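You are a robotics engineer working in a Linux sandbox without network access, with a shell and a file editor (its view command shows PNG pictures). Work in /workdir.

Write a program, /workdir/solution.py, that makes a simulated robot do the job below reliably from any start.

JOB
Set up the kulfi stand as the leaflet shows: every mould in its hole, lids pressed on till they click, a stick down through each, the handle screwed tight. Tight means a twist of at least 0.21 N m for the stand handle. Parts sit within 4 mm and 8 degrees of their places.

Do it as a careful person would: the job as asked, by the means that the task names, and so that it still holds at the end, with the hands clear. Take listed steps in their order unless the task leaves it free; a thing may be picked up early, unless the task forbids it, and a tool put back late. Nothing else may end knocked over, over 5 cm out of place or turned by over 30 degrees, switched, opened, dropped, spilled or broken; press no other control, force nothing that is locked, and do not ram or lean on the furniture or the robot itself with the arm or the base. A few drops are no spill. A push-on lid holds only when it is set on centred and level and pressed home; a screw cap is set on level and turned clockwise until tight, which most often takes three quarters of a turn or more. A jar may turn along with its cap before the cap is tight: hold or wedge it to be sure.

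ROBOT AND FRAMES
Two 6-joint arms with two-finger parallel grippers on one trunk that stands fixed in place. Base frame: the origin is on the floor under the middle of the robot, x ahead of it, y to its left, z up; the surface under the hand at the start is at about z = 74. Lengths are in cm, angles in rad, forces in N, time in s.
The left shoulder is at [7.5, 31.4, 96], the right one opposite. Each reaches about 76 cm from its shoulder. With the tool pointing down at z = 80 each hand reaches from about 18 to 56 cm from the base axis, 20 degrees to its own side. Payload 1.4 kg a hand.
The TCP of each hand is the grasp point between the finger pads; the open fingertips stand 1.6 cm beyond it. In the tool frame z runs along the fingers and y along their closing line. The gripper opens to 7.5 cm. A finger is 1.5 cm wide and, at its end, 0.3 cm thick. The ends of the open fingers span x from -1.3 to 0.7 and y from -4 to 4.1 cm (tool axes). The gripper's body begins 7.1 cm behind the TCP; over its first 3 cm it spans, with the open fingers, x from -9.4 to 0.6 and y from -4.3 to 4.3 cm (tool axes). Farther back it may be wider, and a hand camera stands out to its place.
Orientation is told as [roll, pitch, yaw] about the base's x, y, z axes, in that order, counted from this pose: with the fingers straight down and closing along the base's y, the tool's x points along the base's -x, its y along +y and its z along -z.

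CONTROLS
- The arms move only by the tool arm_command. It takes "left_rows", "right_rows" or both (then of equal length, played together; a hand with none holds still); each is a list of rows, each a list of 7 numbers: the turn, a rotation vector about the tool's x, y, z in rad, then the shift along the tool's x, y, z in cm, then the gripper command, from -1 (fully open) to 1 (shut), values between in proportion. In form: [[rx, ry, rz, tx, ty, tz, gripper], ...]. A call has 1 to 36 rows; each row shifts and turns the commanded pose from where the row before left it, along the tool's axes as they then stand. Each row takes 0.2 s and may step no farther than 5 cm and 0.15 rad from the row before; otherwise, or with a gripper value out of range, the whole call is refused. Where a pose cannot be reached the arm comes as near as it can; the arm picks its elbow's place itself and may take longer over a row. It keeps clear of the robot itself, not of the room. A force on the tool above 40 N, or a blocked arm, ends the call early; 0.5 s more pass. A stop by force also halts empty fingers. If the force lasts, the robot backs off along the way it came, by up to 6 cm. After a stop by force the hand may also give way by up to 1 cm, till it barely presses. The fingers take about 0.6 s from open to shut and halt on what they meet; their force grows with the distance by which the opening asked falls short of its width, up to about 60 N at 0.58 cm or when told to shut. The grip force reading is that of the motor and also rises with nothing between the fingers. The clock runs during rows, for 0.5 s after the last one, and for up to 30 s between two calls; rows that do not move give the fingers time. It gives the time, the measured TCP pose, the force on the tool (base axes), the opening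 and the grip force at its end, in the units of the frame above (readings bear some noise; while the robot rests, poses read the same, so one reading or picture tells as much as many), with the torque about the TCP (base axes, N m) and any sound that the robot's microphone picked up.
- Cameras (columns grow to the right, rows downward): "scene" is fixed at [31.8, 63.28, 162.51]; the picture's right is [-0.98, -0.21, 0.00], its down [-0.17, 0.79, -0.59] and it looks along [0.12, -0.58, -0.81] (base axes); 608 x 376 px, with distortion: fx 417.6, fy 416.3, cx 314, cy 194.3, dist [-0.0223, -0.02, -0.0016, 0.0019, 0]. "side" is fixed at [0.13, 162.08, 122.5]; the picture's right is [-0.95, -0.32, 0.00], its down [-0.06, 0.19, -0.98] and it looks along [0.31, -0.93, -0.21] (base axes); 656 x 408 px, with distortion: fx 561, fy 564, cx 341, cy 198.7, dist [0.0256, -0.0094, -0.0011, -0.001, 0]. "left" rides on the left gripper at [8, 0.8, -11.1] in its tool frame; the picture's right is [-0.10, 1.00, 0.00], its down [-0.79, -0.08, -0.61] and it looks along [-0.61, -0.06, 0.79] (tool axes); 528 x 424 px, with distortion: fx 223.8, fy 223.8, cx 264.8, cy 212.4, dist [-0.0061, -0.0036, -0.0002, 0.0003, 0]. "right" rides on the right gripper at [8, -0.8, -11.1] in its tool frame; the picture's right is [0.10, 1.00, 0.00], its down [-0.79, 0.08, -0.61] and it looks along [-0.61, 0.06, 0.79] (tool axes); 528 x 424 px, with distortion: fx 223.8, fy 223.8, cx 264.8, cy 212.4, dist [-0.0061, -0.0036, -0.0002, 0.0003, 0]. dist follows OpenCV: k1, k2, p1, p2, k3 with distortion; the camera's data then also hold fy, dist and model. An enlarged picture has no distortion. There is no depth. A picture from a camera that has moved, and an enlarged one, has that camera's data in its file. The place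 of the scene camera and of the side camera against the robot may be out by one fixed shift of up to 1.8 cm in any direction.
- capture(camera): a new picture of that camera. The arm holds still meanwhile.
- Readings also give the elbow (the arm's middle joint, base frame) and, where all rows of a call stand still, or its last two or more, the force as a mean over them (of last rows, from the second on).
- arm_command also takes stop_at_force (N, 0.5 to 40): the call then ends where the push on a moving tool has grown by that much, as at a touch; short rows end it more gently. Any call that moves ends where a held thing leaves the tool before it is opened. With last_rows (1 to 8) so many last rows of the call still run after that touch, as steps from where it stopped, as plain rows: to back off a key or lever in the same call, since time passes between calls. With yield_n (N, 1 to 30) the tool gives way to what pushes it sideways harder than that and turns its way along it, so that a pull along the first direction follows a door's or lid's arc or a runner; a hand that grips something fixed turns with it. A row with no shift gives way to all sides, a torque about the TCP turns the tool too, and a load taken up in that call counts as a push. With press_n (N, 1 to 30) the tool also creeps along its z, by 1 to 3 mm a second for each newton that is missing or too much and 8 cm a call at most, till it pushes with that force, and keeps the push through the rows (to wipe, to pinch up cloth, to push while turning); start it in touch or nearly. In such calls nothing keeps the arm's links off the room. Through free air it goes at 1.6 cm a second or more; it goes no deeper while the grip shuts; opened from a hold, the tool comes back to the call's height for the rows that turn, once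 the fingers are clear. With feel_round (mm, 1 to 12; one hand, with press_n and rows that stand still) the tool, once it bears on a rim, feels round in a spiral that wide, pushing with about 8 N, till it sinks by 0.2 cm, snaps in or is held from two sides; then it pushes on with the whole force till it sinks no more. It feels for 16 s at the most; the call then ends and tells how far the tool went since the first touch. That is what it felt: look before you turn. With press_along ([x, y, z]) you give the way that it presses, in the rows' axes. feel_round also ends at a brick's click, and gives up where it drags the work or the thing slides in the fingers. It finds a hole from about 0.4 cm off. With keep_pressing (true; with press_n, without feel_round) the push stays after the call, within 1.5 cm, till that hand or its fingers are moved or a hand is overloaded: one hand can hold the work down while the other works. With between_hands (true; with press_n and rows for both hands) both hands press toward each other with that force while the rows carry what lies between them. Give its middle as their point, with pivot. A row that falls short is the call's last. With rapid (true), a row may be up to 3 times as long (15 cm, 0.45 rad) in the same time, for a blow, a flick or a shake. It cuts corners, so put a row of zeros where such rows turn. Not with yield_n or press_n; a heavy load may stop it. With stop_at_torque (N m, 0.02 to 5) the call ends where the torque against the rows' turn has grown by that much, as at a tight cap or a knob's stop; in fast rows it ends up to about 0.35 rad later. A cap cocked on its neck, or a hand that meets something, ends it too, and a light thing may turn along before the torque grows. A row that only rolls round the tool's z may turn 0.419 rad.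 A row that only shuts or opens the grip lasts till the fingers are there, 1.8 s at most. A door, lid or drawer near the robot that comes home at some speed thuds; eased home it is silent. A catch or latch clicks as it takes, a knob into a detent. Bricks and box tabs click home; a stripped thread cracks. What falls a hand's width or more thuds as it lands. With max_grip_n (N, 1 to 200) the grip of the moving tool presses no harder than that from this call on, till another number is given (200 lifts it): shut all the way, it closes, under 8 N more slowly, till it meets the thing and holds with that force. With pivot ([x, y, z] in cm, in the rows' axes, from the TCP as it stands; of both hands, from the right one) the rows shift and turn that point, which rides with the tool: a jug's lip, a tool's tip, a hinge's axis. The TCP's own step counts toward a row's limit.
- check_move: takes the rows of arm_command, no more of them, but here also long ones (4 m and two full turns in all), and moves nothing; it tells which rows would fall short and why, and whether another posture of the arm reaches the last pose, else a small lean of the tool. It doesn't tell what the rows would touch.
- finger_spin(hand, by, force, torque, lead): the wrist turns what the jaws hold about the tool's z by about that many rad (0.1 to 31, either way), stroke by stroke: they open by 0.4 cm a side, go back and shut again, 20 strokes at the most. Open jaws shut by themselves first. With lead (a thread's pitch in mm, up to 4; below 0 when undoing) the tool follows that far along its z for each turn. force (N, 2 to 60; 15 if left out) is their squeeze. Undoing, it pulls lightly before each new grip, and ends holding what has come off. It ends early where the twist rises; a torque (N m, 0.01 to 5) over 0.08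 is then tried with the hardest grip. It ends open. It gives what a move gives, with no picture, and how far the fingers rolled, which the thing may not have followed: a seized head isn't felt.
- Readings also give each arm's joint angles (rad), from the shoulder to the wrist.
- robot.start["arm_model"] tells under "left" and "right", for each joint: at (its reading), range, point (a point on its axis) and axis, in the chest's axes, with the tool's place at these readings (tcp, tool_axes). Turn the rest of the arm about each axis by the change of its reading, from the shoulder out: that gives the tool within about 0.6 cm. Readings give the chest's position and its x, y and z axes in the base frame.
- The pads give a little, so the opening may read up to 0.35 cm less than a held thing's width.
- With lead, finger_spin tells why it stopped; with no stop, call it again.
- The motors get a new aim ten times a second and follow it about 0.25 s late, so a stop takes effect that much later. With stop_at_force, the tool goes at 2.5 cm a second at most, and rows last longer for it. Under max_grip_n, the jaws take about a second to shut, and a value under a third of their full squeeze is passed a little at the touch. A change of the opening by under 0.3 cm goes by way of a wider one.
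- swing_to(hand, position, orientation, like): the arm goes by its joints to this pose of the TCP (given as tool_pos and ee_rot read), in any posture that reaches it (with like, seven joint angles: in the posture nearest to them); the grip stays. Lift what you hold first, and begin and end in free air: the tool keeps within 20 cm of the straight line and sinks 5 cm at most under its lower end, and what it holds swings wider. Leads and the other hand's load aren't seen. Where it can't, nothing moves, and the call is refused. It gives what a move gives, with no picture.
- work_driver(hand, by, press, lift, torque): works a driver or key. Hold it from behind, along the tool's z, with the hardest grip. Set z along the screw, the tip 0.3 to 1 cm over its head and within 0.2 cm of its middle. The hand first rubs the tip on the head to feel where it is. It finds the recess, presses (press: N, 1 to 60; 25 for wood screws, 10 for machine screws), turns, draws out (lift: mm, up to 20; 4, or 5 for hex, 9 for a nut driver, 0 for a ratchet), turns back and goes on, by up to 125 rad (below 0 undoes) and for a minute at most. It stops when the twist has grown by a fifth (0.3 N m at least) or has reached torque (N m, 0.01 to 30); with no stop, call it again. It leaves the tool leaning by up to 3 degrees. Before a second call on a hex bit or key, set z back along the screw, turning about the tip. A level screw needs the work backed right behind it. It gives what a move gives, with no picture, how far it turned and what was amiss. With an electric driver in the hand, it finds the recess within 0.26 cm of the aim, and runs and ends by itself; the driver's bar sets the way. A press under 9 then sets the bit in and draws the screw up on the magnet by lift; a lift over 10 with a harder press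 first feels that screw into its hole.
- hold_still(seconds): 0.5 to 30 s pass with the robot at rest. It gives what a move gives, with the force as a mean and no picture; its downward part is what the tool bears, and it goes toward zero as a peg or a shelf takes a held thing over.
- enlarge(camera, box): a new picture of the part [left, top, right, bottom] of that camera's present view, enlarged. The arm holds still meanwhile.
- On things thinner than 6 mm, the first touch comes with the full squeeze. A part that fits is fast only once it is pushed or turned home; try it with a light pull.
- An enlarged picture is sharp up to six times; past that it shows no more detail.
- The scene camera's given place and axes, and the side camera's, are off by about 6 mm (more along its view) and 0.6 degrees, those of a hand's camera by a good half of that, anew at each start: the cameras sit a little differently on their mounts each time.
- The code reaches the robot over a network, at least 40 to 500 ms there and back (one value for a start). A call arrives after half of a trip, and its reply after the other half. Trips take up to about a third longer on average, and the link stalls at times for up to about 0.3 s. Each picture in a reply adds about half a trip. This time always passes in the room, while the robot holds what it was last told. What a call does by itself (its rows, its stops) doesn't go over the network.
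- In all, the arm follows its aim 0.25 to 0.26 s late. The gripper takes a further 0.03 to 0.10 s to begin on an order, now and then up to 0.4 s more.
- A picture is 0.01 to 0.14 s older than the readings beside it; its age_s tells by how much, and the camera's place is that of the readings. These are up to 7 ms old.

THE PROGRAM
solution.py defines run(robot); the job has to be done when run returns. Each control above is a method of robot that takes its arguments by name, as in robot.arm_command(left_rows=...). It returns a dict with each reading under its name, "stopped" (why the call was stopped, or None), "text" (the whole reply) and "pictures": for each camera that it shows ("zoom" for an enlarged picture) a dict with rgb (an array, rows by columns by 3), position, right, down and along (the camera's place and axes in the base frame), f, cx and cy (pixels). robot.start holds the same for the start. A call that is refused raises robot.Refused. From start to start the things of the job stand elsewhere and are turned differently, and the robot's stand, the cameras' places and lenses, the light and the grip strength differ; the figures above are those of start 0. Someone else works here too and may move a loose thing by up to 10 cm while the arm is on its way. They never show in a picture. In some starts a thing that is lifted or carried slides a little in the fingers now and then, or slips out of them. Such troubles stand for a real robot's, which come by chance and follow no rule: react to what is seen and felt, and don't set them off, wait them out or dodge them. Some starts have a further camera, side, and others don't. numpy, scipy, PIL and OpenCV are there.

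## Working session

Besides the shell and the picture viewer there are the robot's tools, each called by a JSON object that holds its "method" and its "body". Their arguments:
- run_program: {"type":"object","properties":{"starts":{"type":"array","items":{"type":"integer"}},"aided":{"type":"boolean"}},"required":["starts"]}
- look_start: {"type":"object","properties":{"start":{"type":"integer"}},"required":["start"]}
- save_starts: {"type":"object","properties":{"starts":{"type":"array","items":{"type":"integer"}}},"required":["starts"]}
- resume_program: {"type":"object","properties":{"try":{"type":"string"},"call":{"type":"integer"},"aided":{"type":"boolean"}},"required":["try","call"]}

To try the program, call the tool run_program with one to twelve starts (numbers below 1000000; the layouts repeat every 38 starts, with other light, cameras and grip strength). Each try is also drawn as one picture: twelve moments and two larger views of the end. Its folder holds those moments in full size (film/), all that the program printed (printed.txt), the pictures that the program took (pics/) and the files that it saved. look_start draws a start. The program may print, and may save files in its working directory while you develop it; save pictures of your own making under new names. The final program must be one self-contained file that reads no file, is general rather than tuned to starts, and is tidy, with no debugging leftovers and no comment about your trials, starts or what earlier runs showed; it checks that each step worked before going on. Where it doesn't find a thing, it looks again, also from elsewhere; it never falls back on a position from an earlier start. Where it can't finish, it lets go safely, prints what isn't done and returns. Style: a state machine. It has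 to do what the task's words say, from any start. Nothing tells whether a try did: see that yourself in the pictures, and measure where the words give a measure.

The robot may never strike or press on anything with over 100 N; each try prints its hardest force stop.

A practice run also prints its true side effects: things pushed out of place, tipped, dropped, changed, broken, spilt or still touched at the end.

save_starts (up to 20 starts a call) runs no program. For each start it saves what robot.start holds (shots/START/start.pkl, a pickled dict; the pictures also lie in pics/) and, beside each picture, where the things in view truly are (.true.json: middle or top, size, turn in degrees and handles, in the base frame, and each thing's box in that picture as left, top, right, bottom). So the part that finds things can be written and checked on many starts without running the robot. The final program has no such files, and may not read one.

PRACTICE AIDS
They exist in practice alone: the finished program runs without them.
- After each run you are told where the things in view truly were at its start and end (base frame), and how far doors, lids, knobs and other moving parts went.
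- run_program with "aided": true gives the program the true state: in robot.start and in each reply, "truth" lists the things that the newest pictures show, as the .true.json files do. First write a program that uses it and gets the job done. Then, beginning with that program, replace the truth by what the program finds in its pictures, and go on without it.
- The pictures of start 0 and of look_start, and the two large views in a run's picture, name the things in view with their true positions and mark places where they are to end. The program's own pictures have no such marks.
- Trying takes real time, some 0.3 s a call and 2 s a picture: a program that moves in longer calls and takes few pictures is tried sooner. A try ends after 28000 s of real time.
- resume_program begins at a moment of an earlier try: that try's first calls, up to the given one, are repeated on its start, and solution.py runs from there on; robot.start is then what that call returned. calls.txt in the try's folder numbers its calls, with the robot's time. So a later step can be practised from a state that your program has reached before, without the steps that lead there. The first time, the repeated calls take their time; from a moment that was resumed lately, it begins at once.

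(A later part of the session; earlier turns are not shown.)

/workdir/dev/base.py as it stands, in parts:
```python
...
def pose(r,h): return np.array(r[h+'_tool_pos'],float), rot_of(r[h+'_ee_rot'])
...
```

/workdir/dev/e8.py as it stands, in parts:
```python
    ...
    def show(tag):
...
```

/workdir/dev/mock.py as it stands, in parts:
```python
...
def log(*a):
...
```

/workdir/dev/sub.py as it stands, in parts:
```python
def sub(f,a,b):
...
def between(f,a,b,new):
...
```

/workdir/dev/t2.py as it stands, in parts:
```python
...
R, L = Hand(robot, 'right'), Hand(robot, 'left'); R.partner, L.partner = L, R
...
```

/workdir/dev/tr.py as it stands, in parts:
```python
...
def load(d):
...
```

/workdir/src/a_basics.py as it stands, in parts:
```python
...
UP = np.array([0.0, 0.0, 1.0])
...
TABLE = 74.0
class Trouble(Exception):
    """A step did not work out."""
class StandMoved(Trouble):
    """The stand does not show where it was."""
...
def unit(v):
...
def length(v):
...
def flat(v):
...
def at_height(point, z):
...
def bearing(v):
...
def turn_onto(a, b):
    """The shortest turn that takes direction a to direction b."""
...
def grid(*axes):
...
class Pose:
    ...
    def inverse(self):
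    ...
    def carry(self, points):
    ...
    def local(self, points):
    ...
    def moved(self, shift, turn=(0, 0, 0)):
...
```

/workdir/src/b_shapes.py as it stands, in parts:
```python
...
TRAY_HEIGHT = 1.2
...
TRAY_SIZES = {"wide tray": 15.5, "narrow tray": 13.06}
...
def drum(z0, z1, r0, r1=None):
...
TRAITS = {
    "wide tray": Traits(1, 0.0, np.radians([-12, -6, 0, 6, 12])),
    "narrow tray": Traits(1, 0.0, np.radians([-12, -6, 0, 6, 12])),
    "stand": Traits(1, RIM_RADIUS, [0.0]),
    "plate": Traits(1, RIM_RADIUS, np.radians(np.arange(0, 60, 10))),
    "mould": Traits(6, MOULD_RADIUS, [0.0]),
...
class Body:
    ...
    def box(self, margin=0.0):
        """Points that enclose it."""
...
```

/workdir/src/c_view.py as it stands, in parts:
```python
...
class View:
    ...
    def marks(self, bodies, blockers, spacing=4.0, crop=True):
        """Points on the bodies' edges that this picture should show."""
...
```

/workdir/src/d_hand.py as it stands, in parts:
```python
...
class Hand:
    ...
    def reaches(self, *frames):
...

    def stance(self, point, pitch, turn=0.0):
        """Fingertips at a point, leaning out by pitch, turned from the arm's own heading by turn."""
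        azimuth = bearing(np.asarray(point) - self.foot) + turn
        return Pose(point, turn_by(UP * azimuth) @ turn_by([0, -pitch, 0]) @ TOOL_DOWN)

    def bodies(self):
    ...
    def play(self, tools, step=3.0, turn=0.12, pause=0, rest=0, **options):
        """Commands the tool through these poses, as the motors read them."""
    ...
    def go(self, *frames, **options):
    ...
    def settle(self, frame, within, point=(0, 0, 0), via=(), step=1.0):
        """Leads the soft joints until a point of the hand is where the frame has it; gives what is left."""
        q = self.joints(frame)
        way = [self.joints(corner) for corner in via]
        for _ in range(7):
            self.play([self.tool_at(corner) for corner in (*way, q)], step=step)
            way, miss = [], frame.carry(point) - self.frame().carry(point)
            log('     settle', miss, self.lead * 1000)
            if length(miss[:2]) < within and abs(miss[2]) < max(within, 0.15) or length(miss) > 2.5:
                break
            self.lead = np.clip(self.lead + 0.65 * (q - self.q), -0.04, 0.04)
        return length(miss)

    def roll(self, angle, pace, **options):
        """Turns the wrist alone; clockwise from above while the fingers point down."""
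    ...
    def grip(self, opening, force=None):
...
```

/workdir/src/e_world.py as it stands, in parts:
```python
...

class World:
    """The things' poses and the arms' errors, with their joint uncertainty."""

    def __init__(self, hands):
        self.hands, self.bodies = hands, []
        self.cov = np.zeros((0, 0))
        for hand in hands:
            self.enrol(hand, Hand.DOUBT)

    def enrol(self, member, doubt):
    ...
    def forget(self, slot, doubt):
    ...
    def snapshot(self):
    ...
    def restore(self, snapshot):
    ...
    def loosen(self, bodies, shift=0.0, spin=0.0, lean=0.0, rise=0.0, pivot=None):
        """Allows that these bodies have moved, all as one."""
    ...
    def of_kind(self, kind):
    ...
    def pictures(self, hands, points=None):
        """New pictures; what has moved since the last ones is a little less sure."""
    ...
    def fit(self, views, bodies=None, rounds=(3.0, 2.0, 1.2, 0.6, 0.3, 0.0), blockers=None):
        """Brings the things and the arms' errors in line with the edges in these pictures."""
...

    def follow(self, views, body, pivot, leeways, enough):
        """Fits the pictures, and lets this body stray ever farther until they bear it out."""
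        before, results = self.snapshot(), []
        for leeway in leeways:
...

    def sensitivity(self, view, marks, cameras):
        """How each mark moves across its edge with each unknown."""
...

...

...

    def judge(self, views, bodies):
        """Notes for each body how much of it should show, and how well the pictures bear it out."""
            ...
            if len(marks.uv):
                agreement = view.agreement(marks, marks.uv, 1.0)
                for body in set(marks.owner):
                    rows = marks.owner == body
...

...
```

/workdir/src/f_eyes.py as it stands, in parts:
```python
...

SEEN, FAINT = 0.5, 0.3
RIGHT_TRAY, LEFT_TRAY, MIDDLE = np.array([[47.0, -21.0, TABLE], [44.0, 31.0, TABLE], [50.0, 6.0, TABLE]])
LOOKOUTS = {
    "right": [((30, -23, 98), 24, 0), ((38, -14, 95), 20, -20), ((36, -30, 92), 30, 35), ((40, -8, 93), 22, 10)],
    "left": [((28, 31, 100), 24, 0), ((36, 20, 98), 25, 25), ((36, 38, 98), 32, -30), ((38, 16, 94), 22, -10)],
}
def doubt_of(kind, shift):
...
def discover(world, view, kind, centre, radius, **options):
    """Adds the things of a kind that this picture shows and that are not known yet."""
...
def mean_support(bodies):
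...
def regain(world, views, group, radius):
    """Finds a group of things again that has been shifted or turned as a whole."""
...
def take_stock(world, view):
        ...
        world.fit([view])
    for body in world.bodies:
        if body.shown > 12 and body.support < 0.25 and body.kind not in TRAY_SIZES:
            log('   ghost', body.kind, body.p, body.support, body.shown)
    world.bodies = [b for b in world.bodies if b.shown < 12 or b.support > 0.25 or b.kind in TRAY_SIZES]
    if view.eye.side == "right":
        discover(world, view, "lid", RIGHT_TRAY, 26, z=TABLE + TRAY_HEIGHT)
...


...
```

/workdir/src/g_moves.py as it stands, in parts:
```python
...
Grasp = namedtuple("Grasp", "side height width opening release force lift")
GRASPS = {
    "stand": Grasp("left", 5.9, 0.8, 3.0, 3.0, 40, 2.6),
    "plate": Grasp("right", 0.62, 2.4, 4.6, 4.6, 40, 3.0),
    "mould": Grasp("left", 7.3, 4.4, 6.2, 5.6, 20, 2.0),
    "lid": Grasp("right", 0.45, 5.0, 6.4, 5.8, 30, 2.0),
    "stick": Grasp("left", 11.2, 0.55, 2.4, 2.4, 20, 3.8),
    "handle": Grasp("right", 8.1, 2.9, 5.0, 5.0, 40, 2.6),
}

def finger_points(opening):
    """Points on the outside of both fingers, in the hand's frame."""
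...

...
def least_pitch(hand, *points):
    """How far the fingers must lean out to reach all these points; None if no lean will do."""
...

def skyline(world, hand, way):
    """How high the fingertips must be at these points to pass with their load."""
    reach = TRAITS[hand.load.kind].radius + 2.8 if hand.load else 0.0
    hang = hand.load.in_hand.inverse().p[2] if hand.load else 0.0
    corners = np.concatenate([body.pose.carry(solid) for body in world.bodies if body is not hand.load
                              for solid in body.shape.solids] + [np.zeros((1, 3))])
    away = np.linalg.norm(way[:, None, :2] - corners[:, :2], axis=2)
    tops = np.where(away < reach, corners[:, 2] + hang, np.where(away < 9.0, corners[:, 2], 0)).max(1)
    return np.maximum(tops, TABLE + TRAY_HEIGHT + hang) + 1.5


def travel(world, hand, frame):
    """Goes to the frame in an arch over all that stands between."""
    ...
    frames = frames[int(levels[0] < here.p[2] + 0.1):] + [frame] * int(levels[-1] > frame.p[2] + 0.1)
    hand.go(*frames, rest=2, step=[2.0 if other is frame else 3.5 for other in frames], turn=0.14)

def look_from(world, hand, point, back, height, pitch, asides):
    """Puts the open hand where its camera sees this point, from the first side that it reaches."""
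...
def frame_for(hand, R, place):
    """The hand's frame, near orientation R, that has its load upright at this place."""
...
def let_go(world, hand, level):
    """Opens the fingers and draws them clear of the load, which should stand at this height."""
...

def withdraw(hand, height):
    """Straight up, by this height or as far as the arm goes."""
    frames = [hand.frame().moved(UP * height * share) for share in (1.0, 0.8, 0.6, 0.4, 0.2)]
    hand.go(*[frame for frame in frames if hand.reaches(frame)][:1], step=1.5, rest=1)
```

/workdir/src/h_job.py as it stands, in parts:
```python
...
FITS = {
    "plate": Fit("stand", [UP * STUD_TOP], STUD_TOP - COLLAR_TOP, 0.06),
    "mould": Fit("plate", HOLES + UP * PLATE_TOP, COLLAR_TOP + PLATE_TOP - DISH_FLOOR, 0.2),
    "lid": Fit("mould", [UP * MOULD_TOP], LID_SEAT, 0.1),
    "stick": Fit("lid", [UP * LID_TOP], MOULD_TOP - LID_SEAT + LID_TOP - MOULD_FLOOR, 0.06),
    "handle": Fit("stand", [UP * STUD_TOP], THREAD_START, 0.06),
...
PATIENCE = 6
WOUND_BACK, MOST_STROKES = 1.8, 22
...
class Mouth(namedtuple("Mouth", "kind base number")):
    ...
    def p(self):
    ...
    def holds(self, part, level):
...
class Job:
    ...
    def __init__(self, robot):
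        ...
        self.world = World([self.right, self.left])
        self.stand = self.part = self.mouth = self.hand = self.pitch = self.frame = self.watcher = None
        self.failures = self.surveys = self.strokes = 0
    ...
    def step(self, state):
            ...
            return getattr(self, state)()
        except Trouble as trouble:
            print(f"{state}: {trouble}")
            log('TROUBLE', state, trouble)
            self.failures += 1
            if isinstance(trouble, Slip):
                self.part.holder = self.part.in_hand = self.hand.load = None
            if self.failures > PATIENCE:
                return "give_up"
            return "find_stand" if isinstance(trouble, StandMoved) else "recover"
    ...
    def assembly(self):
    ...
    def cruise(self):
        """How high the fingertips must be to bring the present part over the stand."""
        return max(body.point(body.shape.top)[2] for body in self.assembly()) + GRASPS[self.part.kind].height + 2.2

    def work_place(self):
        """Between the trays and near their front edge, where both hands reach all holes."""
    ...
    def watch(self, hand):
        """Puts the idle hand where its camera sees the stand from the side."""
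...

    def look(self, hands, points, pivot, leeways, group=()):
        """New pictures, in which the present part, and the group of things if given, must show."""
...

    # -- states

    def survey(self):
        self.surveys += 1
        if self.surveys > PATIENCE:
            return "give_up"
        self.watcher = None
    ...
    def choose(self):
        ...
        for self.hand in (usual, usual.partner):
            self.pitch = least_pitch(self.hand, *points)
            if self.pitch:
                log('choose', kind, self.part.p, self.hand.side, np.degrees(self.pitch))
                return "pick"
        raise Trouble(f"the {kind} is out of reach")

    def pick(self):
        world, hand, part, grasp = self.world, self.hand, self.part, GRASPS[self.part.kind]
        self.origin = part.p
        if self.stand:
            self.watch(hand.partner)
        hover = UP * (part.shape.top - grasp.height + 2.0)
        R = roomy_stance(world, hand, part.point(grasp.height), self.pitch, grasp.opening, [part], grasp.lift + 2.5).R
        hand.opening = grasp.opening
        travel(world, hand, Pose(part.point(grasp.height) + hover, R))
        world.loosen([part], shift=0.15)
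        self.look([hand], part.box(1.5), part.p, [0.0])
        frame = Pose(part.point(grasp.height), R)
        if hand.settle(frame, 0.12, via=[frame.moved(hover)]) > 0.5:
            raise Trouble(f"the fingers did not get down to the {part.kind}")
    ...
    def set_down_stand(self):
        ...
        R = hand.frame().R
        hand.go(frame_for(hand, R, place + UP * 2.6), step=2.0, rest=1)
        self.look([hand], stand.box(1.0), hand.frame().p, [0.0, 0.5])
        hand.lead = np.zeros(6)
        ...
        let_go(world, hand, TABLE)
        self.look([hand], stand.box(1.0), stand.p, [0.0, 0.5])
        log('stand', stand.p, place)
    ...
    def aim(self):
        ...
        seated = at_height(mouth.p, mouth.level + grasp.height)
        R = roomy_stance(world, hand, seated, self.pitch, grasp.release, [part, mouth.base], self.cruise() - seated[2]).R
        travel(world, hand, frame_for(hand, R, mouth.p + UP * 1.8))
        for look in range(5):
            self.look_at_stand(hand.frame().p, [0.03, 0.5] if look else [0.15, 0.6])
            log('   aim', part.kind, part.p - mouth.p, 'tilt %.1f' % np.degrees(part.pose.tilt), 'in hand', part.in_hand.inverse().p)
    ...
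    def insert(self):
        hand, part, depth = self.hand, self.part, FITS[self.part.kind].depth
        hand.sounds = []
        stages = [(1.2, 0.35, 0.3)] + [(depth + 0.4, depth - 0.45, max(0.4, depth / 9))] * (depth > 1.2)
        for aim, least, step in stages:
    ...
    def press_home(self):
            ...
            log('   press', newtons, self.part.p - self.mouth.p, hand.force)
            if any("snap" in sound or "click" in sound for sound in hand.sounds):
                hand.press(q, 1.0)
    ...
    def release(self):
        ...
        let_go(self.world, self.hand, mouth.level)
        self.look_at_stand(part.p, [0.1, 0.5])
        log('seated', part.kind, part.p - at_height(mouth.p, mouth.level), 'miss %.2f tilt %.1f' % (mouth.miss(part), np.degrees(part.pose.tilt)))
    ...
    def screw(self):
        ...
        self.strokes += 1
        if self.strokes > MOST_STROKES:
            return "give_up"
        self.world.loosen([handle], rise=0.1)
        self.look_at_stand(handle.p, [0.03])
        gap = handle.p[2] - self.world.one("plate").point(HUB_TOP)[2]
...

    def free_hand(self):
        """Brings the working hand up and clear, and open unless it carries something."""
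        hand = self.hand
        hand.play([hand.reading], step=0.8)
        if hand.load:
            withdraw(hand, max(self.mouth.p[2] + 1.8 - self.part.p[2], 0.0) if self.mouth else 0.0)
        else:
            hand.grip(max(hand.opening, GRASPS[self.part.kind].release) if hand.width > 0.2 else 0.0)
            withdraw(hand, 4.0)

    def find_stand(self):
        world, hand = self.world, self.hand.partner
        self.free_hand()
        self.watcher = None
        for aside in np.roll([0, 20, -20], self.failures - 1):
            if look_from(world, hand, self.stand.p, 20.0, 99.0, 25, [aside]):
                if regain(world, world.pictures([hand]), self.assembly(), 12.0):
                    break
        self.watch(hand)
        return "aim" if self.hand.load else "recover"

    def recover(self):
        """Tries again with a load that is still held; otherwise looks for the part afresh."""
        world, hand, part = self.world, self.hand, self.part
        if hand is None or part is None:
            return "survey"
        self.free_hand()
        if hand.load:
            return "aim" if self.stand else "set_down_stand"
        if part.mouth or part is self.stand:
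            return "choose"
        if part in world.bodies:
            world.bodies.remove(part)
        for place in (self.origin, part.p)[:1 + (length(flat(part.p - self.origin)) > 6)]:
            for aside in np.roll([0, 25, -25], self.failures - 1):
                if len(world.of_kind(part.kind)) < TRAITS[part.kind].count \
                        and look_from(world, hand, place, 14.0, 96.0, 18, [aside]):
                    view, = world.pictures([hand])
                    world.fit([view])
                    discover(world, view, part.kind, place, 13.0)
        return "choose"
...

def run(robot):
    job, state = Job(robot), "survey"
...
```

View /tmp/m.jpg

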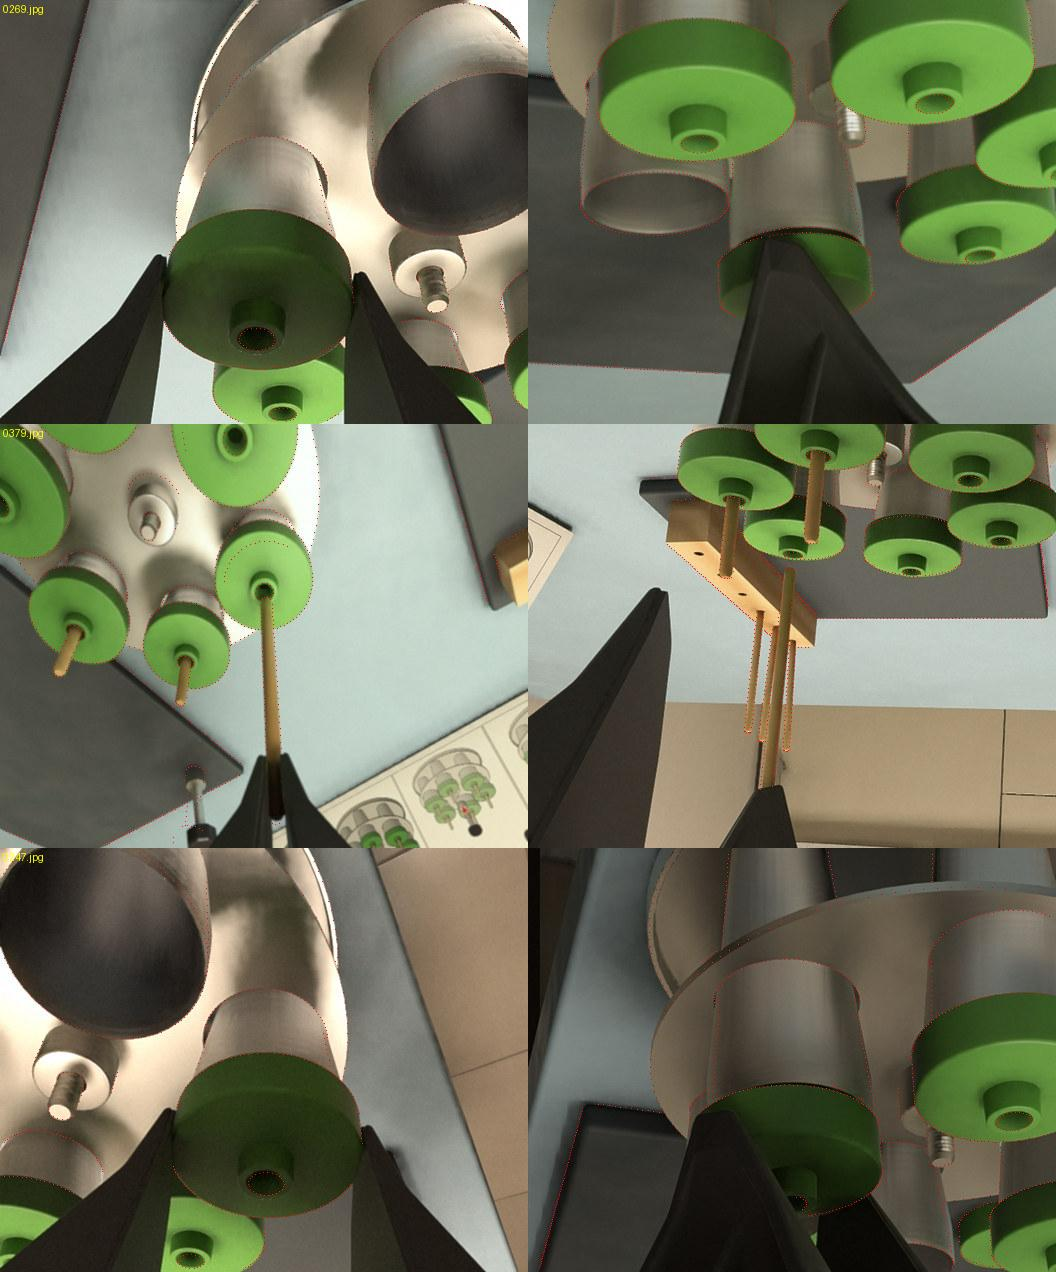

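```bash
cd /workdir/runs && head -48 022_start0/log.txt | grep -v "try " | cut -c1-170 | tail -32; python ../dev/tr.py 022_start0 1 35 stand; python /workdir/dev/mont.py /tmp/m.jpg 2 022_start0/ov/0020.jpg 022_start0/ov/0026.jpg 022_start0/ov/0017.jpg
```

```text
   0    0.0 == STATE survey
   2    2.0 jaws right [ 0.24 -0.23 -0.48] [0.05 0.31 0.01] 0.8758371150040482
   2    2.0 right 0 lid:0.90 lid:0.90 lid:0.89 lid:0.86 lid:0.83 lid:0.77 pla:0.94 wid:0.91 sta:0.63 han:0.75
   4    7.7 right 1 lid:0.92 lid:0.94 lid:0.92 lid:0.90 lid:0.88 lid:0.85 pla:0.95 wid:0.94 sta:0.57 han:0.65
   6    9.8 right 2 lid:0.95 lid:0.88 lid:0.85 lid:0.81 lid:0.76 lid:0.73 pla:0.95 wid:0.85 sta:0.64 han:0.72
   8   12.2 right 3 lid:0.96 lid:0.89 lid:0.88 pla:0.98 wid:0.96 sta:0.57 han:0.65
  11   16.2 jaws left [ 0.25 -0.14 -0.2 ] [ 0.3   0.21 -0.12] 0.8848509154117381
  11   16.2    recognise stand 0.5 [56.67  2.37 74.  ] [50.97  4.77 74.  ]
  11   16.2    recognise lid 0.77 [52.08 -9.84 75.2 ] [53.58 -9.84 75.2 ]
  11   16.2    recognise lid 0.79 [45.13 -9.91 75.2 ] [45.43 -9.61 75.2 ]
  11   16.2    recognise lid 0.81 [37.3  -9.63 75.2 ] [37.3  -9.33 75.2 ]
  11   16.2    recognise lid -0.13 [ 38.56 -15.38  75.2 ] [ 37.06 -17.18  75.2 ]
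  11   16.2 left 0 lid:0.83 lid:0.81 lid:0.73 pla:0.76 wid:0.97 sta:0.27 han:0.63 nar:0.74 mou:0.72 mou:0.62 mou:0.67 mou:0.66 mou:0.68 mou:0.66 sti:0.71 sti:0.71 sti:0.7
  13   18.9 left 1 lid:0.91 lid:0.87 lid:0.83 pla:0.92 wid:0.96 sta:0.38 han:0.73 nar:0.94 mou:0.78 mou:0.73 mou:0.76 mou:0.68 mou:0.76 mou:0.73 sti:0.78 sti:0.73 sti:0.6
  15   21.1 left 2 lid:0.92 lid:0.69 lid:0.67 pla:0.65 wid:0.95 sta:0.25 han:0.68 nar:0.93 mou:0.73 mou:0.76 mou:0.77 mou:0.80 mou:0.69 mou:0.77 sti:0.76 sti:0.71 sti:0.6
  17   23.5 left 3 lid:0.63 lid:0.66 lid:0.81 lid:0.85 lid:0.82 lid:0.85 pla:0.83 wid:0.94 sta:0.37 han:0.65 nar:0.95 mou:0.72 mou:0.76 mou:0.64 sti:0.72 sti:0.68 sti:0.6
  18   25.7 == STATE choose
  18   25.7 choose stand [50.43  4.73 73.98] left 14.0
  18   25.7 == STATE pick
  20   28.9    look ['left'] stand 0.32 group 0.00 lid:0.84 lid:0.80 pla:0.93 wid:0.92 sta:0.32 nar:0.84
  21   30.8      settle [-0.12  0.01 -0.29] [0. 0. 0. 0. 0. 0.]
  22   31.6      settle [ 0.05 -0.06  0.05] [-0.5   1.65  4.4  -3.43 -3.78 -0.85]
  23   33.6    grip stand 0.76 48.0
  24   34.9 == STATE set_down_stand
  26   36.9    look ['left'] stand 0.78 group 0.00 lid:0.55 lid:0.86 lid:0.86 lid:0.77 pla:0.96 wid:0.88 sta:0.78 nar:0.89
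2 0 capture [([52.1, 5.3, 78.1], -90.0, 0)]
26 0 enlarge [([39.6, 6.1, 78.9], -90.0, 3)]
30 0 enlarge [([40.1, 5.7, 78.1], -90.0, 0)]
```

View /workdir/runs/022_start0/ov/0020.jpg

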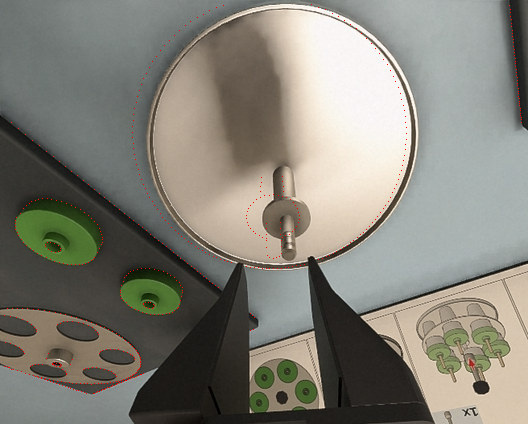

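```bash
cd /workdir && cat dev/replay.py dev/t2.py; python dev/mont.py /tmp/m.jpg 2 runs/022_start0/ov/0002.jpg runs/022_start0/ov/0008.jpg runs/022_start0/ov/0011.jpg runs/022_start0/ov/0017.jpg; ls runs
```

```text
import sys,glob,pickle,time,os
import numpy as np
from PIL import Image
def load_calls(d):
    f=open(d+'/calls.pkl','rb'); C=[]
    while True:
        try: C.append(pickle.load(f))
        except EOFError: break
    pics=sorted([p for p in glob.glob(d+'/pics/*.png') if not os.path.basename(p).startswith('000_')],key=lambda p:int(os.path.basename(p).split('_')[0])); i=0
    for name,k,r in C[1:]:
        for c,p in r.get('pictures',{}).items():
            p['file']=pics[i] if i<len(pics) else None; i+=1
    return C
def with_rgb(r):
    for p in r.get('pictures',{}).values():
        if 'rgb' not in p: p['rgb']=np.array(Image.open(p['file']).convert('RGB'))
    return r
class Loose:
    """replays by pictures"""
    class Refused(Exception): pass
    def __init__(s,d): s.C=load_calls(d); s.start=s.C[0][2]; s.i=1
    def nxt(s):
        j=s.i
        while j<len(s.C) and s.C[j][0] not in('capture','enlarge'): j+=1
        return j
    def arm_command(s,**k):
        j=s.nxt()-1
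        while s.C[j][0] in('capture','enlarge'): j-=1
        return s.C[j][2]
    def capture(s,**k):
        j=s.nxt(); s.i=j+1; return with_rgb(s.C[j][2])
    enlarge=capture
def source(*extra):
    return ''.join(open(f).read() for f in sorted(glob.glob('/workdir/src/[a-z]_*.py')))+''.join('\n'+open('/workdir/dev/'+e).read() for e in extra)
import sys,json; sys.path.insert(0,'/workdir/dev')
from replay import *
from mont import mont
exec(source('harness.py'))
V=len(sys.argv)>2
def log(*a):
    if V or not str(a[0]).startswith('   t'): print(*a)
s=int(sys.argv[1]); robot=Loose(f'/workdir/runs/010_start{s}')
R, L = Hand(robot, 'right'), Hand(robot, 'left'); R.partner, L.partner = L, R
W=World([R,L]); out=[]; t0=time.time()
for h in (R,L): survey(W,h,True)
T=json.load(open(f'/workdir/shots/{s}/pics/000_scene.true.json'))['things']
E=[]
for t in T:
    k={'kulfi stand':'stand','holder plate':'plate','kulfi mould':'mould','bamboo stick':'stick','mould lid':'lid'}[t['name']]
    P=np.array([b.point(t['size'][2]/2) for b in W.of_kind(k)]).reshape(-1,3); d=P-t['centre']
    E.append(d[np.linalg.norm(d,axis=1).argmin()] if len(d) else [9,9,9])
E=np.array(E); print('mean',E.mean(0),'max dev',np.abs(E-E.mean(0)).max(0),[len(W.of_kind(k)) for k in TRAITS],W.one('handle').p,time.time()-t0)
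003_start0
004_start0
005_start0
006_start0
007_start0
007_start3
007_start9
008_start9
009_start9
010_start0
010_start12
010_start21
010_start30
010_start5
011_start12
012_start12
013_start12
014_start12
015_start12
016_start12
017_start12
017_start5
018_start12
018_start5
019_start12
019_start5
020_start12
021_start21
021_start5
022_start0
022_start12
022_start21
022_start5
```

View /tmp/m.jpg

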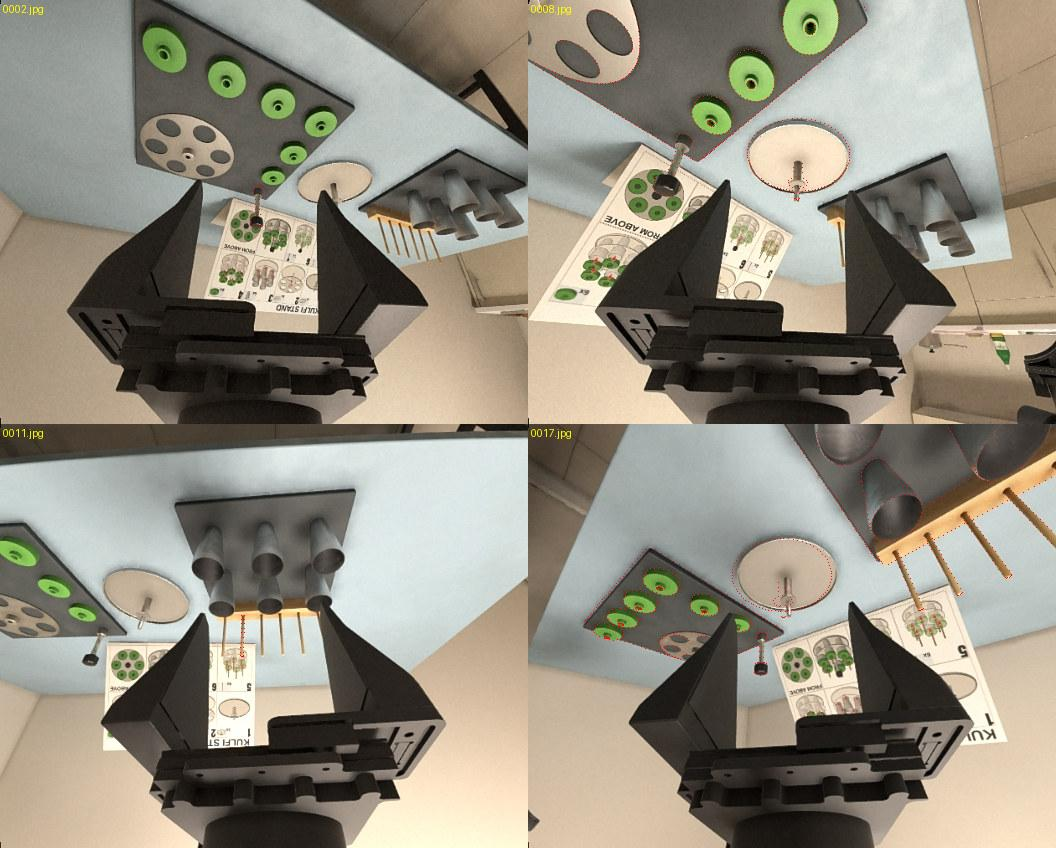

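```bash
cd /workdir && cp -r src /tmp/src_022 && python - <<'E'
import sys; sys.path.insert(0,'dev')
from sub import *
# ---- world
between('e_world.py','    def follow(','    def sensitivity(','''    def follow(self, views, body, pivot, guesses):
        """Fits the pictures under each guess of how this body has strayed, and keeps the best."""
        before, results = self.snapshot(), []
        for guess in guesses:
            self.restore(before)
            body.pose = body.pose.moved(-guess.slide * body.pose.axis)
            self.loosen([body], shift=guess.shift, rise=guess.rise, lean=guess.lean, pivot=pivot)
            self.fit(views)
            log('      guess', tuple(guess), round(body.support, 3), body.p)
            results.append((body.support - 0.04 * bool(results), self.snapshot()))
            if body.support > 0.75:
                break
        self.restore(max(results, key=lambda result: result[0])[1])
        self.judge(views, self.bodies)

''')
sub('e_world.py','''class World:
''','''Guess = namedtuple("Guess", "shift rise lean slide", defaults=[0.0] * 4)


class World:
''')
sub('e_world.py','''                agreement = view.agreement(marks, marks.uv, 1.0)
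''','''                held = np.array([[body.holder is not None] for body in marks.owner])
                plain = marks._replace(look=marks.look * ~held)
                agreement = np.maximum(view.agreement(marks, marks.uv, 1.0), view.agreement(plain, marks.uv, 1.0))
''')
# ---- eyes
between('f_eyes.py','''    for body in world.bodies:
        if body.shown > 12 and body.support < 0.25''','''    if view.eye.side == "right":''','''    for body in [b for b in world.bodies if b.kind not in TRAY_SIZES and not b.mouth]:
        if body.shown > 12 and body.support < SEEN:
            world.follow([view], body, body.p, [Guess(), Guess(shift=0.8)])
            log('   weak', body.kind, body.p, body.support, body.shown)
            if body.support < 0.25:
                world.bodies.remove(body)
''')
# ---- hand
sub('d_hand.py','''    def stance(self, point''','''    def within_reach(self, frame):
        """The frame, leaning out by as much more as the arm needs to get there."""
        side = np.cross(unit(flat(frame.p - self.foot)), UP)
        leaning = (frame.moved(0.0, side * angle) for angle in np.radians([0, 2, 5, 9, 14, 20, -5, -10]))
        return next(filter(self.reaches, leaning), frame)

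    def stance(self, point''')
sub('d_hand.py','or length(miss) > 2.5:','or length(miss) > 1.0:')
# ---- moves
sub('g_moves.py','''    "mould": Grasp("left", 7.3,''','''    "mould": Grasp("left", 6.7,''')
sub('g_moves.py','''"lid": Grasp("right", 0.45,''','''"lid": Grasp("right", 0.4,''')
sub('g_moves.py','''"stick": Grasp("left", 11.2,''','''"stick": Grasp("left", 10.6,''')
sub('g_moves.py','''"handle": Grasp("right", 8.1,''','''"handle": Grasp("right", 7.3,''')
between('g_moves.py','def finger_points','def skyline','''def hand_points(opening):
    """Points on the outside and the lower edges of both fingers and under the palm, in the hand's frame."""
    depth, across, side, outward = grid(np.arange(0, 8.5, 0.6), np.linspace(0, 1, 9), [-1, 1], [0, 0.5, 1]).T
    x = (0.6 + 0.09 * depth) * (1 - across) - (0.5 + 1.08 * depth) * across
    y = side * (opening / 2 + outward * np.interp(depth, [0, 3, 8.2], [0.25, 0.68, 2.7]))
    palm = grid(np.arange(-9.4, 1.0, 0.8), np.arange(-4.5, 5.0, 0.9), [-8.2])
    return np.r_[np.c_[x, y, -depth][(outward == 1) | (across % 1 == 0)], palm]


def clearance(world, points, ignore):
    near = [body for body in world.bodies if body not in ignore and length(flat(body.p - points[0])) < 26]
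    return min([(body.pose.local(points) @ faces[:, :3].T + faces[:, 3]).max(1).min()
                for body in near for faces in body.shape.faces], default=np.inf)


def roomy_stance(world, hand, point, pitches, opening, ignore, lift):
    """The stance at a point that leaves the hand most room, within reach also when lifted; and its pitch."""
    options, points = [], hand_points(opening)
    for pitch, turn in grid(pitches, np.radians(np.arange(-50, 51, 10))):
        frame = hand.stance(point, pitch, turn)
        room = clearance(world, frame.carry(points), ignore)
        options.append((min(room, 1.2) - 0.4 * abs(turn) - 1.2 * pitch, room, frame, pitch))
    for _, room, frame, pitch in sorted(options, key=lambda option: -option[0]):
        if hand.reaches(frame, frame.moved(UP * lift)):
            log('   stance', np.degrees([pitch, bearing(-frame.R[:, 0]) - bearing(point - hand.foot)]), round(room, 2))
            return frame, pitch
    raise Trouble(f"the {hand.side} hand cannot reach {point.round(1)}")


def pitches_for(hand, *points):
    """The least leans at which the fingers reach all these points."""
    pitches = [pitch for pitch in np.radians(np.arange(14, 48, 3))
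               if hand.reaches(*(hand.stance(point + unit(flat(point - hand.foot)), pitch) for point in points))]
    return pitches[:7:2]


''')
between('g_moves.py','def skyline','def travel','''def skyline(world, hand, way):
    """How high the fingertips must be at these points to pass, even with a load that has slid down in them."""
    reach = TRAITS[hand.load.kind].radius + 2.8 if hand.load else 0.0
    hang = hand.load.shape.top - 0.5 if hand.load else 0.0
    corners = np.concatenate([body.pose.carry(solid) for body in world.bodies if body is not hand.load
                              for solid in body.shape.solids] + [np.zeros((1, 3))])
    away = np.linalg.norm(way[:, None, :2] - corners[:, :2], axis=2)
    tops = np.where(away < reach, corners[:, 2] + hang, np.where(away < 9.0, corners[:, 2], 0)).max(1)
    return np.maximum(tops, TABLE + TRAY_HEIGHT + hang) + 1.5


''')
sub('g_moves.py','''    hand.go(*frames, rest=2, step=[2.0 if other is frame else 3.5 for other in frames], turn=0.14)''',
'''    steps = [2.0 if other is frame else 3.5 for other in frames]
    hand.go(*map(hand.within_reach, frames), rest=2, step=steps, turn=0.14)''')
between('g_moves.py','def withdraw',None,'''def withdraw(hand, height):
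    hand.go(hand.within_reach(hand.frame().moved(UP * height)), step=1.5, rest=1)


def slides(load, leeway):
    """Guesses of how a load sits in the fingers: nearly as it did, far from that, or slid down in them."""
    hold = load.shape.top - load.in_hand.inverse().p[2]
    return [Guess(leeway, leeway, 0.2 * leeway), Guess(0.6, 0.6, 0.12)] + [
        Guess(0.25, 0.35, 0.05, slide) for slide in np.arange(0.8, hold + 0.3, 0.8)]
''')
# ---- job
sub('h_job.py','''        self.stand = self.part = self.mouth = self.hand = self.pitch = self.frame = self.watcher = None''',
'''        self.refusal = robot.Refused
        self.stand = self.part = self.mouth = self.hand = self.pitches = self.frame = self.watcher = None''')
sub('h_job.py','''        except Trouble as trouble:''','''        except (Trouble, self.refusal) as trouble:''')
sub('h_job.py','''            self.failures += 1
''','''            self.failures += 1
            self.left.lead, self.right.lead = np.zeros((2, 6))
''')
sub('h_job.py','''            if self.failures > PATIENCE:
                return "give_up"''','''            if self.failures > PATIENCE:
                return "clear_off" if state == "put_back" else "report" if state == "clear_off" else "put_back"''')
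sub('h_job.py','''+ GRASPS[self.part.kind].height + 2.2''','''+ self.part.shape.top + 1.0''')
between('h_job.py','    def look(self','    # -- states','''    def look(self, hands, points, pivot, guesses, group=(), least=FAINT):
        """New pictures, in which the present part, and the group of things if given, must show."""
        world = self.world
        views = world.pictures(hands, points)
        before = world.snapshot()
        world.follow(views, self.part, pivot, guesses)
        log('   look', [h.side for h in hands], self.part.kind, '%.2f group %.2f' % (self.part.support, mean_support(group)), ' '.join('%s:%.2f' % (b.kind[:3], b.support) for b in self.world.bodies if b.shown > 8))
        if group and mean_support(group) < FAIR:
            world.restore(before)
            raise StandMoved("the stand is not where it was")
        if self.part.support < least:
            world.restore(before)
            raise Trouble(f"the {self.part.kind} is not where it should be")

    def look_at_stand(self, pivot, guesses):
        """Pictures from both hands, in which the stand and the present part must show."""
        world, group = self.world, self.assembly()
        world.loosen(group, shift=0.05, spin=0.01)
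        if self.part.kind in ("lid", "stick"):
            pile = [body for body in group[2:] if length(flat(body.p - self.mouth.p)) < 2]
            world.loosen(pile, shift=0.03, lean=0.005)
        points = np.r_[self.mouth.p + drum(-4.0, 1.0, 5.5), self.part.box(0.7)]
        self.look([self.hand, self.hand.partner], points, pivot, guesses, group)

''')
sub('f_eyes.py','SEEN, FAINT = 0.5, 0.3','SEEN, FAIR, FAINT = 0.5, 0.42, 0.33')
sub('h_job.py','''        if self.surveys > PATIENCE:
            return "give_up"''','''        if self.surveys > PATIENCE:
            return "clear_off"''')
sub('h_job.py','''            self.pitch = least_pitch(self.hand, *points)
            if self.pitch:
                log('choose', kind, self.part.p, self.hand.side, np.degrees(self.pitch))
                return "pick"
        raise Trouble(f"the {kind} is out of reach")''','''            self.pitches = pitches_for(self.hand, *points)
            if self.pitches:
                log('choose', kind, self.part.p, self.hand.side, np.degrees(self.pitches))
                return "pick"
        print(f"the {kind} is out of reach")
        return "clear_off"''')
sub('h_job.py','''        R = roomy_stance(world, hand, part.point(grasp.height), self.pitch, grasp.opening, [part], grasp.lift + 2.5).R
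        hand.opening = grasp.opening
        travel(world, hand, Pose(part.point(grasp.height) + hover, R))
        world.loosen([part], shift=0.15)
        self.look([hand], part.box(1.5), part.p, [0.0])
        frame = Pose(part.point(grasp.height), R)
''','''        frame, pitch = roomy_stance(world, hand, part.point(grasp.height), self.pitches, grasp.opening, [part], grasp.lift + 2.5)
        hand.opening, self.pitches = grasp.opening, [pitch]
        travel(world, hand, frame.moved(hover))
        self.look([hand], part.box(1.5), part.p, [Guess(shift=0.15), Guess(shift=0.7, lean=0.08)], least=FAIR)
        frame = Pose(part.point(grasp.height), frame.R)
''')
sub('h_job.py','''        hand.go(frame_for(hand, R, place + UP * 2.6), step=2.0, rest=1)
        self.look([hand], stand.box(1.0), hand.frame().p, [0.0, 0.5])''','''        hand.go(frame_for(hand, R, place + UP * 2.6), step=2.0, rest=1)
        self.look([hand], stand.box(1.0), hand.frame().p, slides(stand, 0.05))''')
sub('h_job.py','''stand.p, [0.0, 0.5])''','''stand.p, [Guess(shift=0.1), Guess(shift=0.8)], least=FAIR)''')
sub('h_job.py','''        R = roomy_stance(world, hand, seated, self.pitch, grasp.release, [part, mouth.base], self.cruise() - seated[2]).R
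        travel(world, hand, frame_for(hand, R, mouth.p + UP * 1.8))
        for look in range(5):
            self.look_at_stand(hand.frame().p, [0.03, 0.5] if look else [0.15, 0.6])''','''        R = roomy_stance(world, hand, seated, self.pitches, grasp.release, [part, mouth.base], self.cruise() - seated[2])[0].R
        travel(world, hand, frame_for(hand, R, mouth.p + UP * (part.shape.top - part.in_hand.inverse().p[2] + 0.8)))
        for look in range(5):
            self.look_at_stand(hand.frame().p, slides(part, 0.03 if look else 0.15))''')
sub('h_job.py','''        self.look_at_stand(part.p, [0.1, 0.5])''','''        self.look_at_stand(part.p, [Guess(0.1, 0.1, 0.02), Guess(0.5, 0.5, 0.1)])''')
sub('h_job.py','''        if self.strokes > MOST_STROKES:
            return "give_up"
        self.world.loosen([handle], rise=0.1)
        self.look_at_stand(handle.p, [0.03])''','''        if self.strokes > MOST_STROKES:
            return "clear_off"
        self.world.loosen(self.assembly(), shift=0.15, spin=0.04)
        self.look_at_stand(handle.p, [Guess(0.03, 0.1, 0.006)])''')
between('h_job.py','    def free_hand','def run(','''    def free_hand(self):
        """Brings the working hand up and clear, and open unless it carries something."""
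        hand = self.hand
        hand.play([hand.reading], step=0.8)
        if hand.load:
            withdraw(hand, max(self.mouth.p[2] + 2.0 - self.part.p[2], 0.0) if self.mouth else 0.0)
        else:
            hand.grip(max(hand.opening, GRASPS[self.part.kind].release) if hand.width > 0.2 else 0.0)
            withdraw(hand, 4.0)

    def find_stand(self):
        world, hand = self.world, self.hand.partner
        self.free_hand()
        self.watcher = None
        for aside in np.roll([0, 20, -20], self.failures - 1):
            if look_from(world, hand, self.stand.p, 20.0, 99.0, 25, [aside]):
                if regain(world, world.pictures([hand]), self.assembly(), 12.0):
                    break
        self.watch(hand)
        return "recover"

    def recover(self):
        """Goes on with a load that is still held; otherwise has the part looked for."""
        hand, part = self.hand, self.part
        if hand is None or part is None:
            return "survey"
        self.free_hand()
        if hand.load:
            return "aim" if self.stand else "set_down_stand"
        if part.mouth or part is self.stand:
            return "choose"
        return "inspect" if self.stand and part in self.world.bodies and length(flat(part.p - self.mouth.p)) < 4 else "search"

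    def inspect(self):
        """Sees whether a part that was lost over its place has dropped into it."""
        world, part, mouth = self.world, self.part, self.mouth
        before = world.snapshot()
        part.pose = Pose(at_height(mouth.p, mouth.level), turn_onto(part.pose.axis, UP) @ part.pose.R)
        world.forget(part.slot, doubt_of(part.kind, 0.15))
        views = world.pictures([self.hand, self.hand.partner], mouth.p + drum(-4.0, 5.0, 7.0))
        rises = np.arange(0.0, FITS[part.kind].depth + 0.5, 0.8)
        world.follow(views, part, part.p, [Guess(0.2, 0.35, 0.06, -rise) for rise in rises])
        log('inspect', part.kind, part.p - at_height(mouth.p, mouth.level), part.support, np.degrees(part.pose.tilt))
        if part.support < SEEN:
            world.restore(before)
            return "search"
        if part.kind == "lid" and not self.clicked() or not mouth.holds(part, mouth.level):
            return "pick"
        part.mouth = mouth
        return "choose"

    def search(self):
        """Looks for the part where it stood and where it was lost."""
        world, hand, part = self.world, self.hand, self.part
        if part in world.bodies:
            world.bodies.remove(part)
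        for place in (self.origin, part.p)[:1 + (length(flat(part.p - self.origin)) > 6)]:
            for aside in np.roll([0, 25, -25], self.failures - 1):
                if len(world.of_kind(part.kind)) < TRAITS[part.kind].count \\
                        and look_from(world, hand, place, 14.0, 96.0, 18, [aside]):
                    view, = world.pictures([hand])
                    world.fit([view])
                    discover(world, view, part.kind, place, 13.0)
        return "choose"

    def put_back(self):
        """Sets a load that could not be placed down where it came from."""
        world, hand = self.world, self.hand
        if hand:
            self.free_hand()
        if hand and hand.load:
            frame = frame_for(hand, hand.stance(self.origin, self.pitches[0]).R, self.origin)
            travel(world, hand, frame.moved(UP * GRASPS[hand.load.kind].lift))
            hand.go(frame, step=0.5, rest=1)
            let_go(world, hand, self.origin[2])
        return "clear_off"

    def clear_off(self):
        self.failures = PATIENCE
        for hand in (self.left, self.right):
            hand.grip(max(hand.opening, 5.0))
            point, pitch, _ = LOOKOUTS[hand.side][0]
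            travel(self.world, hand, hand.stance(point, np.radians(pitch)))
        return "report"

    def report(self):
        left = [f"{TRAITS[kind].count - sum(body.mouth is not None for body in self.world.of_kind(kind))} {kind}"
                for kind in FITS]
        print("not done: the handle is not tight; still to be placed:", ", ".join(left))
        return "done"


''')
sub('h_job.py','''            if any("snap" in sound or "click" in sound for sound in hand.sounds):''','''            if self.clicked():''')
sub('h_job.py','''    def work_place(self):''','''    def clicked(self):
        return any("snap" in sound or "click" in sound for sound in self.hand.sounds)

    def work_place(self):''')
sub('h_job.py','''        hand.sounds = []
''','')
sub('h_job.py','''        self.origin = part.p
''','''        self.origin, hand.sounds = part.p, []
''')
E
sed -i 's/robot=Loose(f.\/workdir\/runs\/010_start{s}.)/robot=Loose("\/workdir\/runs\/"+(sys.argv[3] if len(sys.argv)>3 else "010")+f"_start{s}")/' dev/t2.py; export OMP_NUM_THREADS=1; python dev/t2.py 0 v 022 | grep -v "try " | cut -c1-170; python dev/mock.py 5 v | grep -E "choose|stance|TROUB|calls" | head -80
```

```text
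jaws right [ 0.24 -0.23 -0.48] [0.05 0.31 0.01] 0.8812096883952332
right 0 lid:0.90 lid:0.90 lid:0.89 lid:0.86 lid:0.83 lid:0.77 pla:0.94 wid:0.91 sta:0.63 han:0.75
right 1 lid:0.92 lid:0.94 lid:0.92 lid:0.90 lid:0.88 lid:0.85 pla:0.95 wid:0.94 sta:0.57 han:0.65
right 2 lid:0.95 lid:0.88 lid:0.85 lid:0.81 lid:0.76 lid:0.73 pla:0.95 wid:0.85 sta:0.64 han:0.72
right 3 lid:0.96 lid:0.89 lid:0.88 pla:0.98 wid:0.96 sta:0.57 han:0.65
jaws left [ 0.25 -0.14 -0.2 ] [ 0.3   0.21 -0.12] 0.8890636281222744
   recognise stand 0.5 [56.67  2.37 74.  ] [50.97  4.77 74.  ]
   recognise lid 0.77 [52.08 -9.84 75.2 ] [53.58 -9.84 75.2 ]
   recognise lid 0.79 [45.13 -9.91 75.2 ] [45.43 -9.61 75.2 ]
   recognise lid 0.81 [37.3  -9.63 75.2 ] [37.3  -9.33 75.2 ]
   recognise lid -0.13 [ 38.56 -15.38  75.2 ] [ 37.06 -17.18  75.2 ]
      guess (0.0, 0.0, 0.0, 0.0) 0.269 [50.6   4.85 73.99]
      guess (0.8, 0.0, 0.0, 0.0) 0.633 [51.1   5.53 73.99]
   weak stand [51.1   5.53 73.99] 0.6332027110578466 27.8
left 0 lid:0.83 lid:0.81 lid:0.73 pla:0.76 wid:0.97 sta:0.63 han:0.64 nar:0.74 mou:0.71 mou:0.62 mou:0.67 mou:0.66 mou:0.68 mou:0.66 sti:0.71 sti:0.71 sti:0.71 sti:0.64 s
left 1 lid:0.91 lid:0.87 lid:0.83 pla:0.92 wid:0.96 sta:0.79 han:0.73 nar:0.94 mou:0.77 mou:0.73 mou:0.76 mou:0.69 mou:0.76 mou:0.73 sti:0.78 sti:0.73 sti:0.70 sti:0.74 s
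left 2 lid:0.92 lid:0.69 lid:0.67 pla:0.65 wid:0.95 sta:0.58 han:0.68 nar:0.93 mou:0.73 mou:0.76 mou:0.76 mou:0.81 mou:0.69 mou:0.77 sti:0.76 sti:0.71 sti:0.68 sti:0.71 s
left 3 lid:0.63 lid:0.66 lid:0.81 lid:0.85 lid:0.82 lid:0.88 pla:0.83 wid:0.94 sta:0.67 han:0.65 nar:0.95 mou:0.71 mou:0.73 mou:0.64 sti:0.73 sti:0.69 sti:0.77 sti:0.69
mean [-0.95  0.16 -0.  ] max dev [0.18 0.21 0.01] [1, 1, 1, 1, 6, 6, 6, 1] [ 60.15 -10.46  75.18] 6.008754253387451
   0     0 == STATE choose
   0     0 choose stand [47.29  7.81 73.96] left [14. 20. 26. 32.]
   0     0    stance [14.  0.] 9.17
  11    15 == STATE choose
  11    15 choose plate [ 52.16 -27.17  75.23] right [14. 20. 26. 32.]
  12    18    stance [14.  0.] 10.17
  17    25    stance [14.  0.] 6.91
  29    36 == STATE choose
  29    36 choose mould [34.38 24.75 75.2 ] left [14. 20. 26. 32.]
  30    39    stance [14.  0.] 1.74
  35    46    stance [14.  0.] 3.83
  47    58 == STATE choose
  47    58 choose mould [34.72 32.99 75.2 ] left [14. 20. 26. 32.]
  47    58    stance [14. -0.] 1.81
  52    65    stance [14. 40.] 0.98
  64    77 == STATE choose
  64    77 choose mould [35.05 41.29 75.2 ] left [14. 20. 26. 32.]
  64    77    stance [14.  0.] 2.46
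  69    84    stance [ 14. -50.] 1.43
  81    98 == STATE choose
  81    98 choose mould [42.98 24.38 75.19] left [14. 20. 26. 32.]
  81    98    stance [14.  0.] 1.76
  86   105    stance [14.  0.] 1.5
  98   117 == STATE choose
  98   117 choose mould [43.33 32.68 75.2 ] left [14. 20. 26. 32.]
  98   117    stance [14.  0.] 1.86
 103   124    stance [14.  0.] 1.72
 115   136 == STATE choose
 115   136 choose mould [43.65 40.98 75.2 ] left [14. 20. 26. 32.]
 115   136    stance [14.  0.] 2.3
 120   143    stance [ 14. -20.] 0.43
 132   155 == STATE choose
 132   155 choose lid [ 34.41 -32.27  75.19] right [23. 29. 35. 41.]
 133   157    stance [23.  0.] 1.57
 138   164    stance [23. 10.] 0.51
 151   179 == STATE choose
 151   179 choose lid [ 34.69 -24.47  75.2 ] right [20. 26. 32. 38.]
 151   179    stance [20.  0.] 1.5
 158   188    stance [ 20. -40.] 0.87
 174   205 == STATE choose
 174   205 choose lid [ 34.96 -16.65  75.2 ] right [14. 20. 26. 32.]
 174   205    stance [14.  0.] 1.43
 180   212    stance [14. 20.] 1.44
 193   225 == STATE choose
 193   225 choose lid [35.22 -8.82 75.21] right [14. 20. 26. 32.]
 193   225    stance [14. 20.] 1.18
 198   232    stance [14.  0.] 1.37
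 213   246 == STATE choose
 213   246 choose lid [43.27 -9.11 75.21] right [14. 20. 26. 32.]
 213   246    stance [14.  0.] 2.28
 219   254    stance [ 14. -40.] 1.38
 232   266 == STATE choose
 232   266 choose lid [51.32 -9.38 75.21] right [14. 20. 26. 32.]
 232   266    stance [ 20. -20.] 1.23
 237   272    stance [20.  0.] 0.31
 252   287 == STATE choose
 252   287 choose stick [52.25 22.35 75.19] left [14. 20. 26. 32.]
 253   289    stance [14.  0.] 1.21
 258   297    stance [14.  0.] 1.85
 270   309 == STATE choose
 270   309 choose stick [52.56 26.28 75.2 ] left [17. 23. 29. 35.]
 270   309    stance [17.  0.] 1.75
 275   315    stance [17. -0.] 1.82
 287   328 == STATE choose
 287   328 choose stick [52.78 30.31 75.2 ] left [17. 23. 29. 35.]
 287   328    stance [17.  0.] 1.63
 292   336    stance [17.  0.] 1.82
 304   347 == STATE choose
 304   347 choose stick [52.98 34.35 75.2 ] left [14. 20. 26. 32.]
 304   347    stance [14.  0.] 1.64
 309   354    stance [14.  0.] 1.85
 321   367 == STATE choose
 321   367 choose stick [53.12 38.37 75.2 ] left [17. 23. 29. 35.]
 321   367    stance [17.  0.] 1.94
 326   375    stance [17.  0.] 1.82
 338   387 == STATE choose
 338   387 choose stick [53.21 42.48 75.2 ] left [17. 23. 29. 35.]
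 338   387    stance [17.  0.] 7.46
 343   395    stance [17.  0.] 1.82
 355   408 == STATE choose
```

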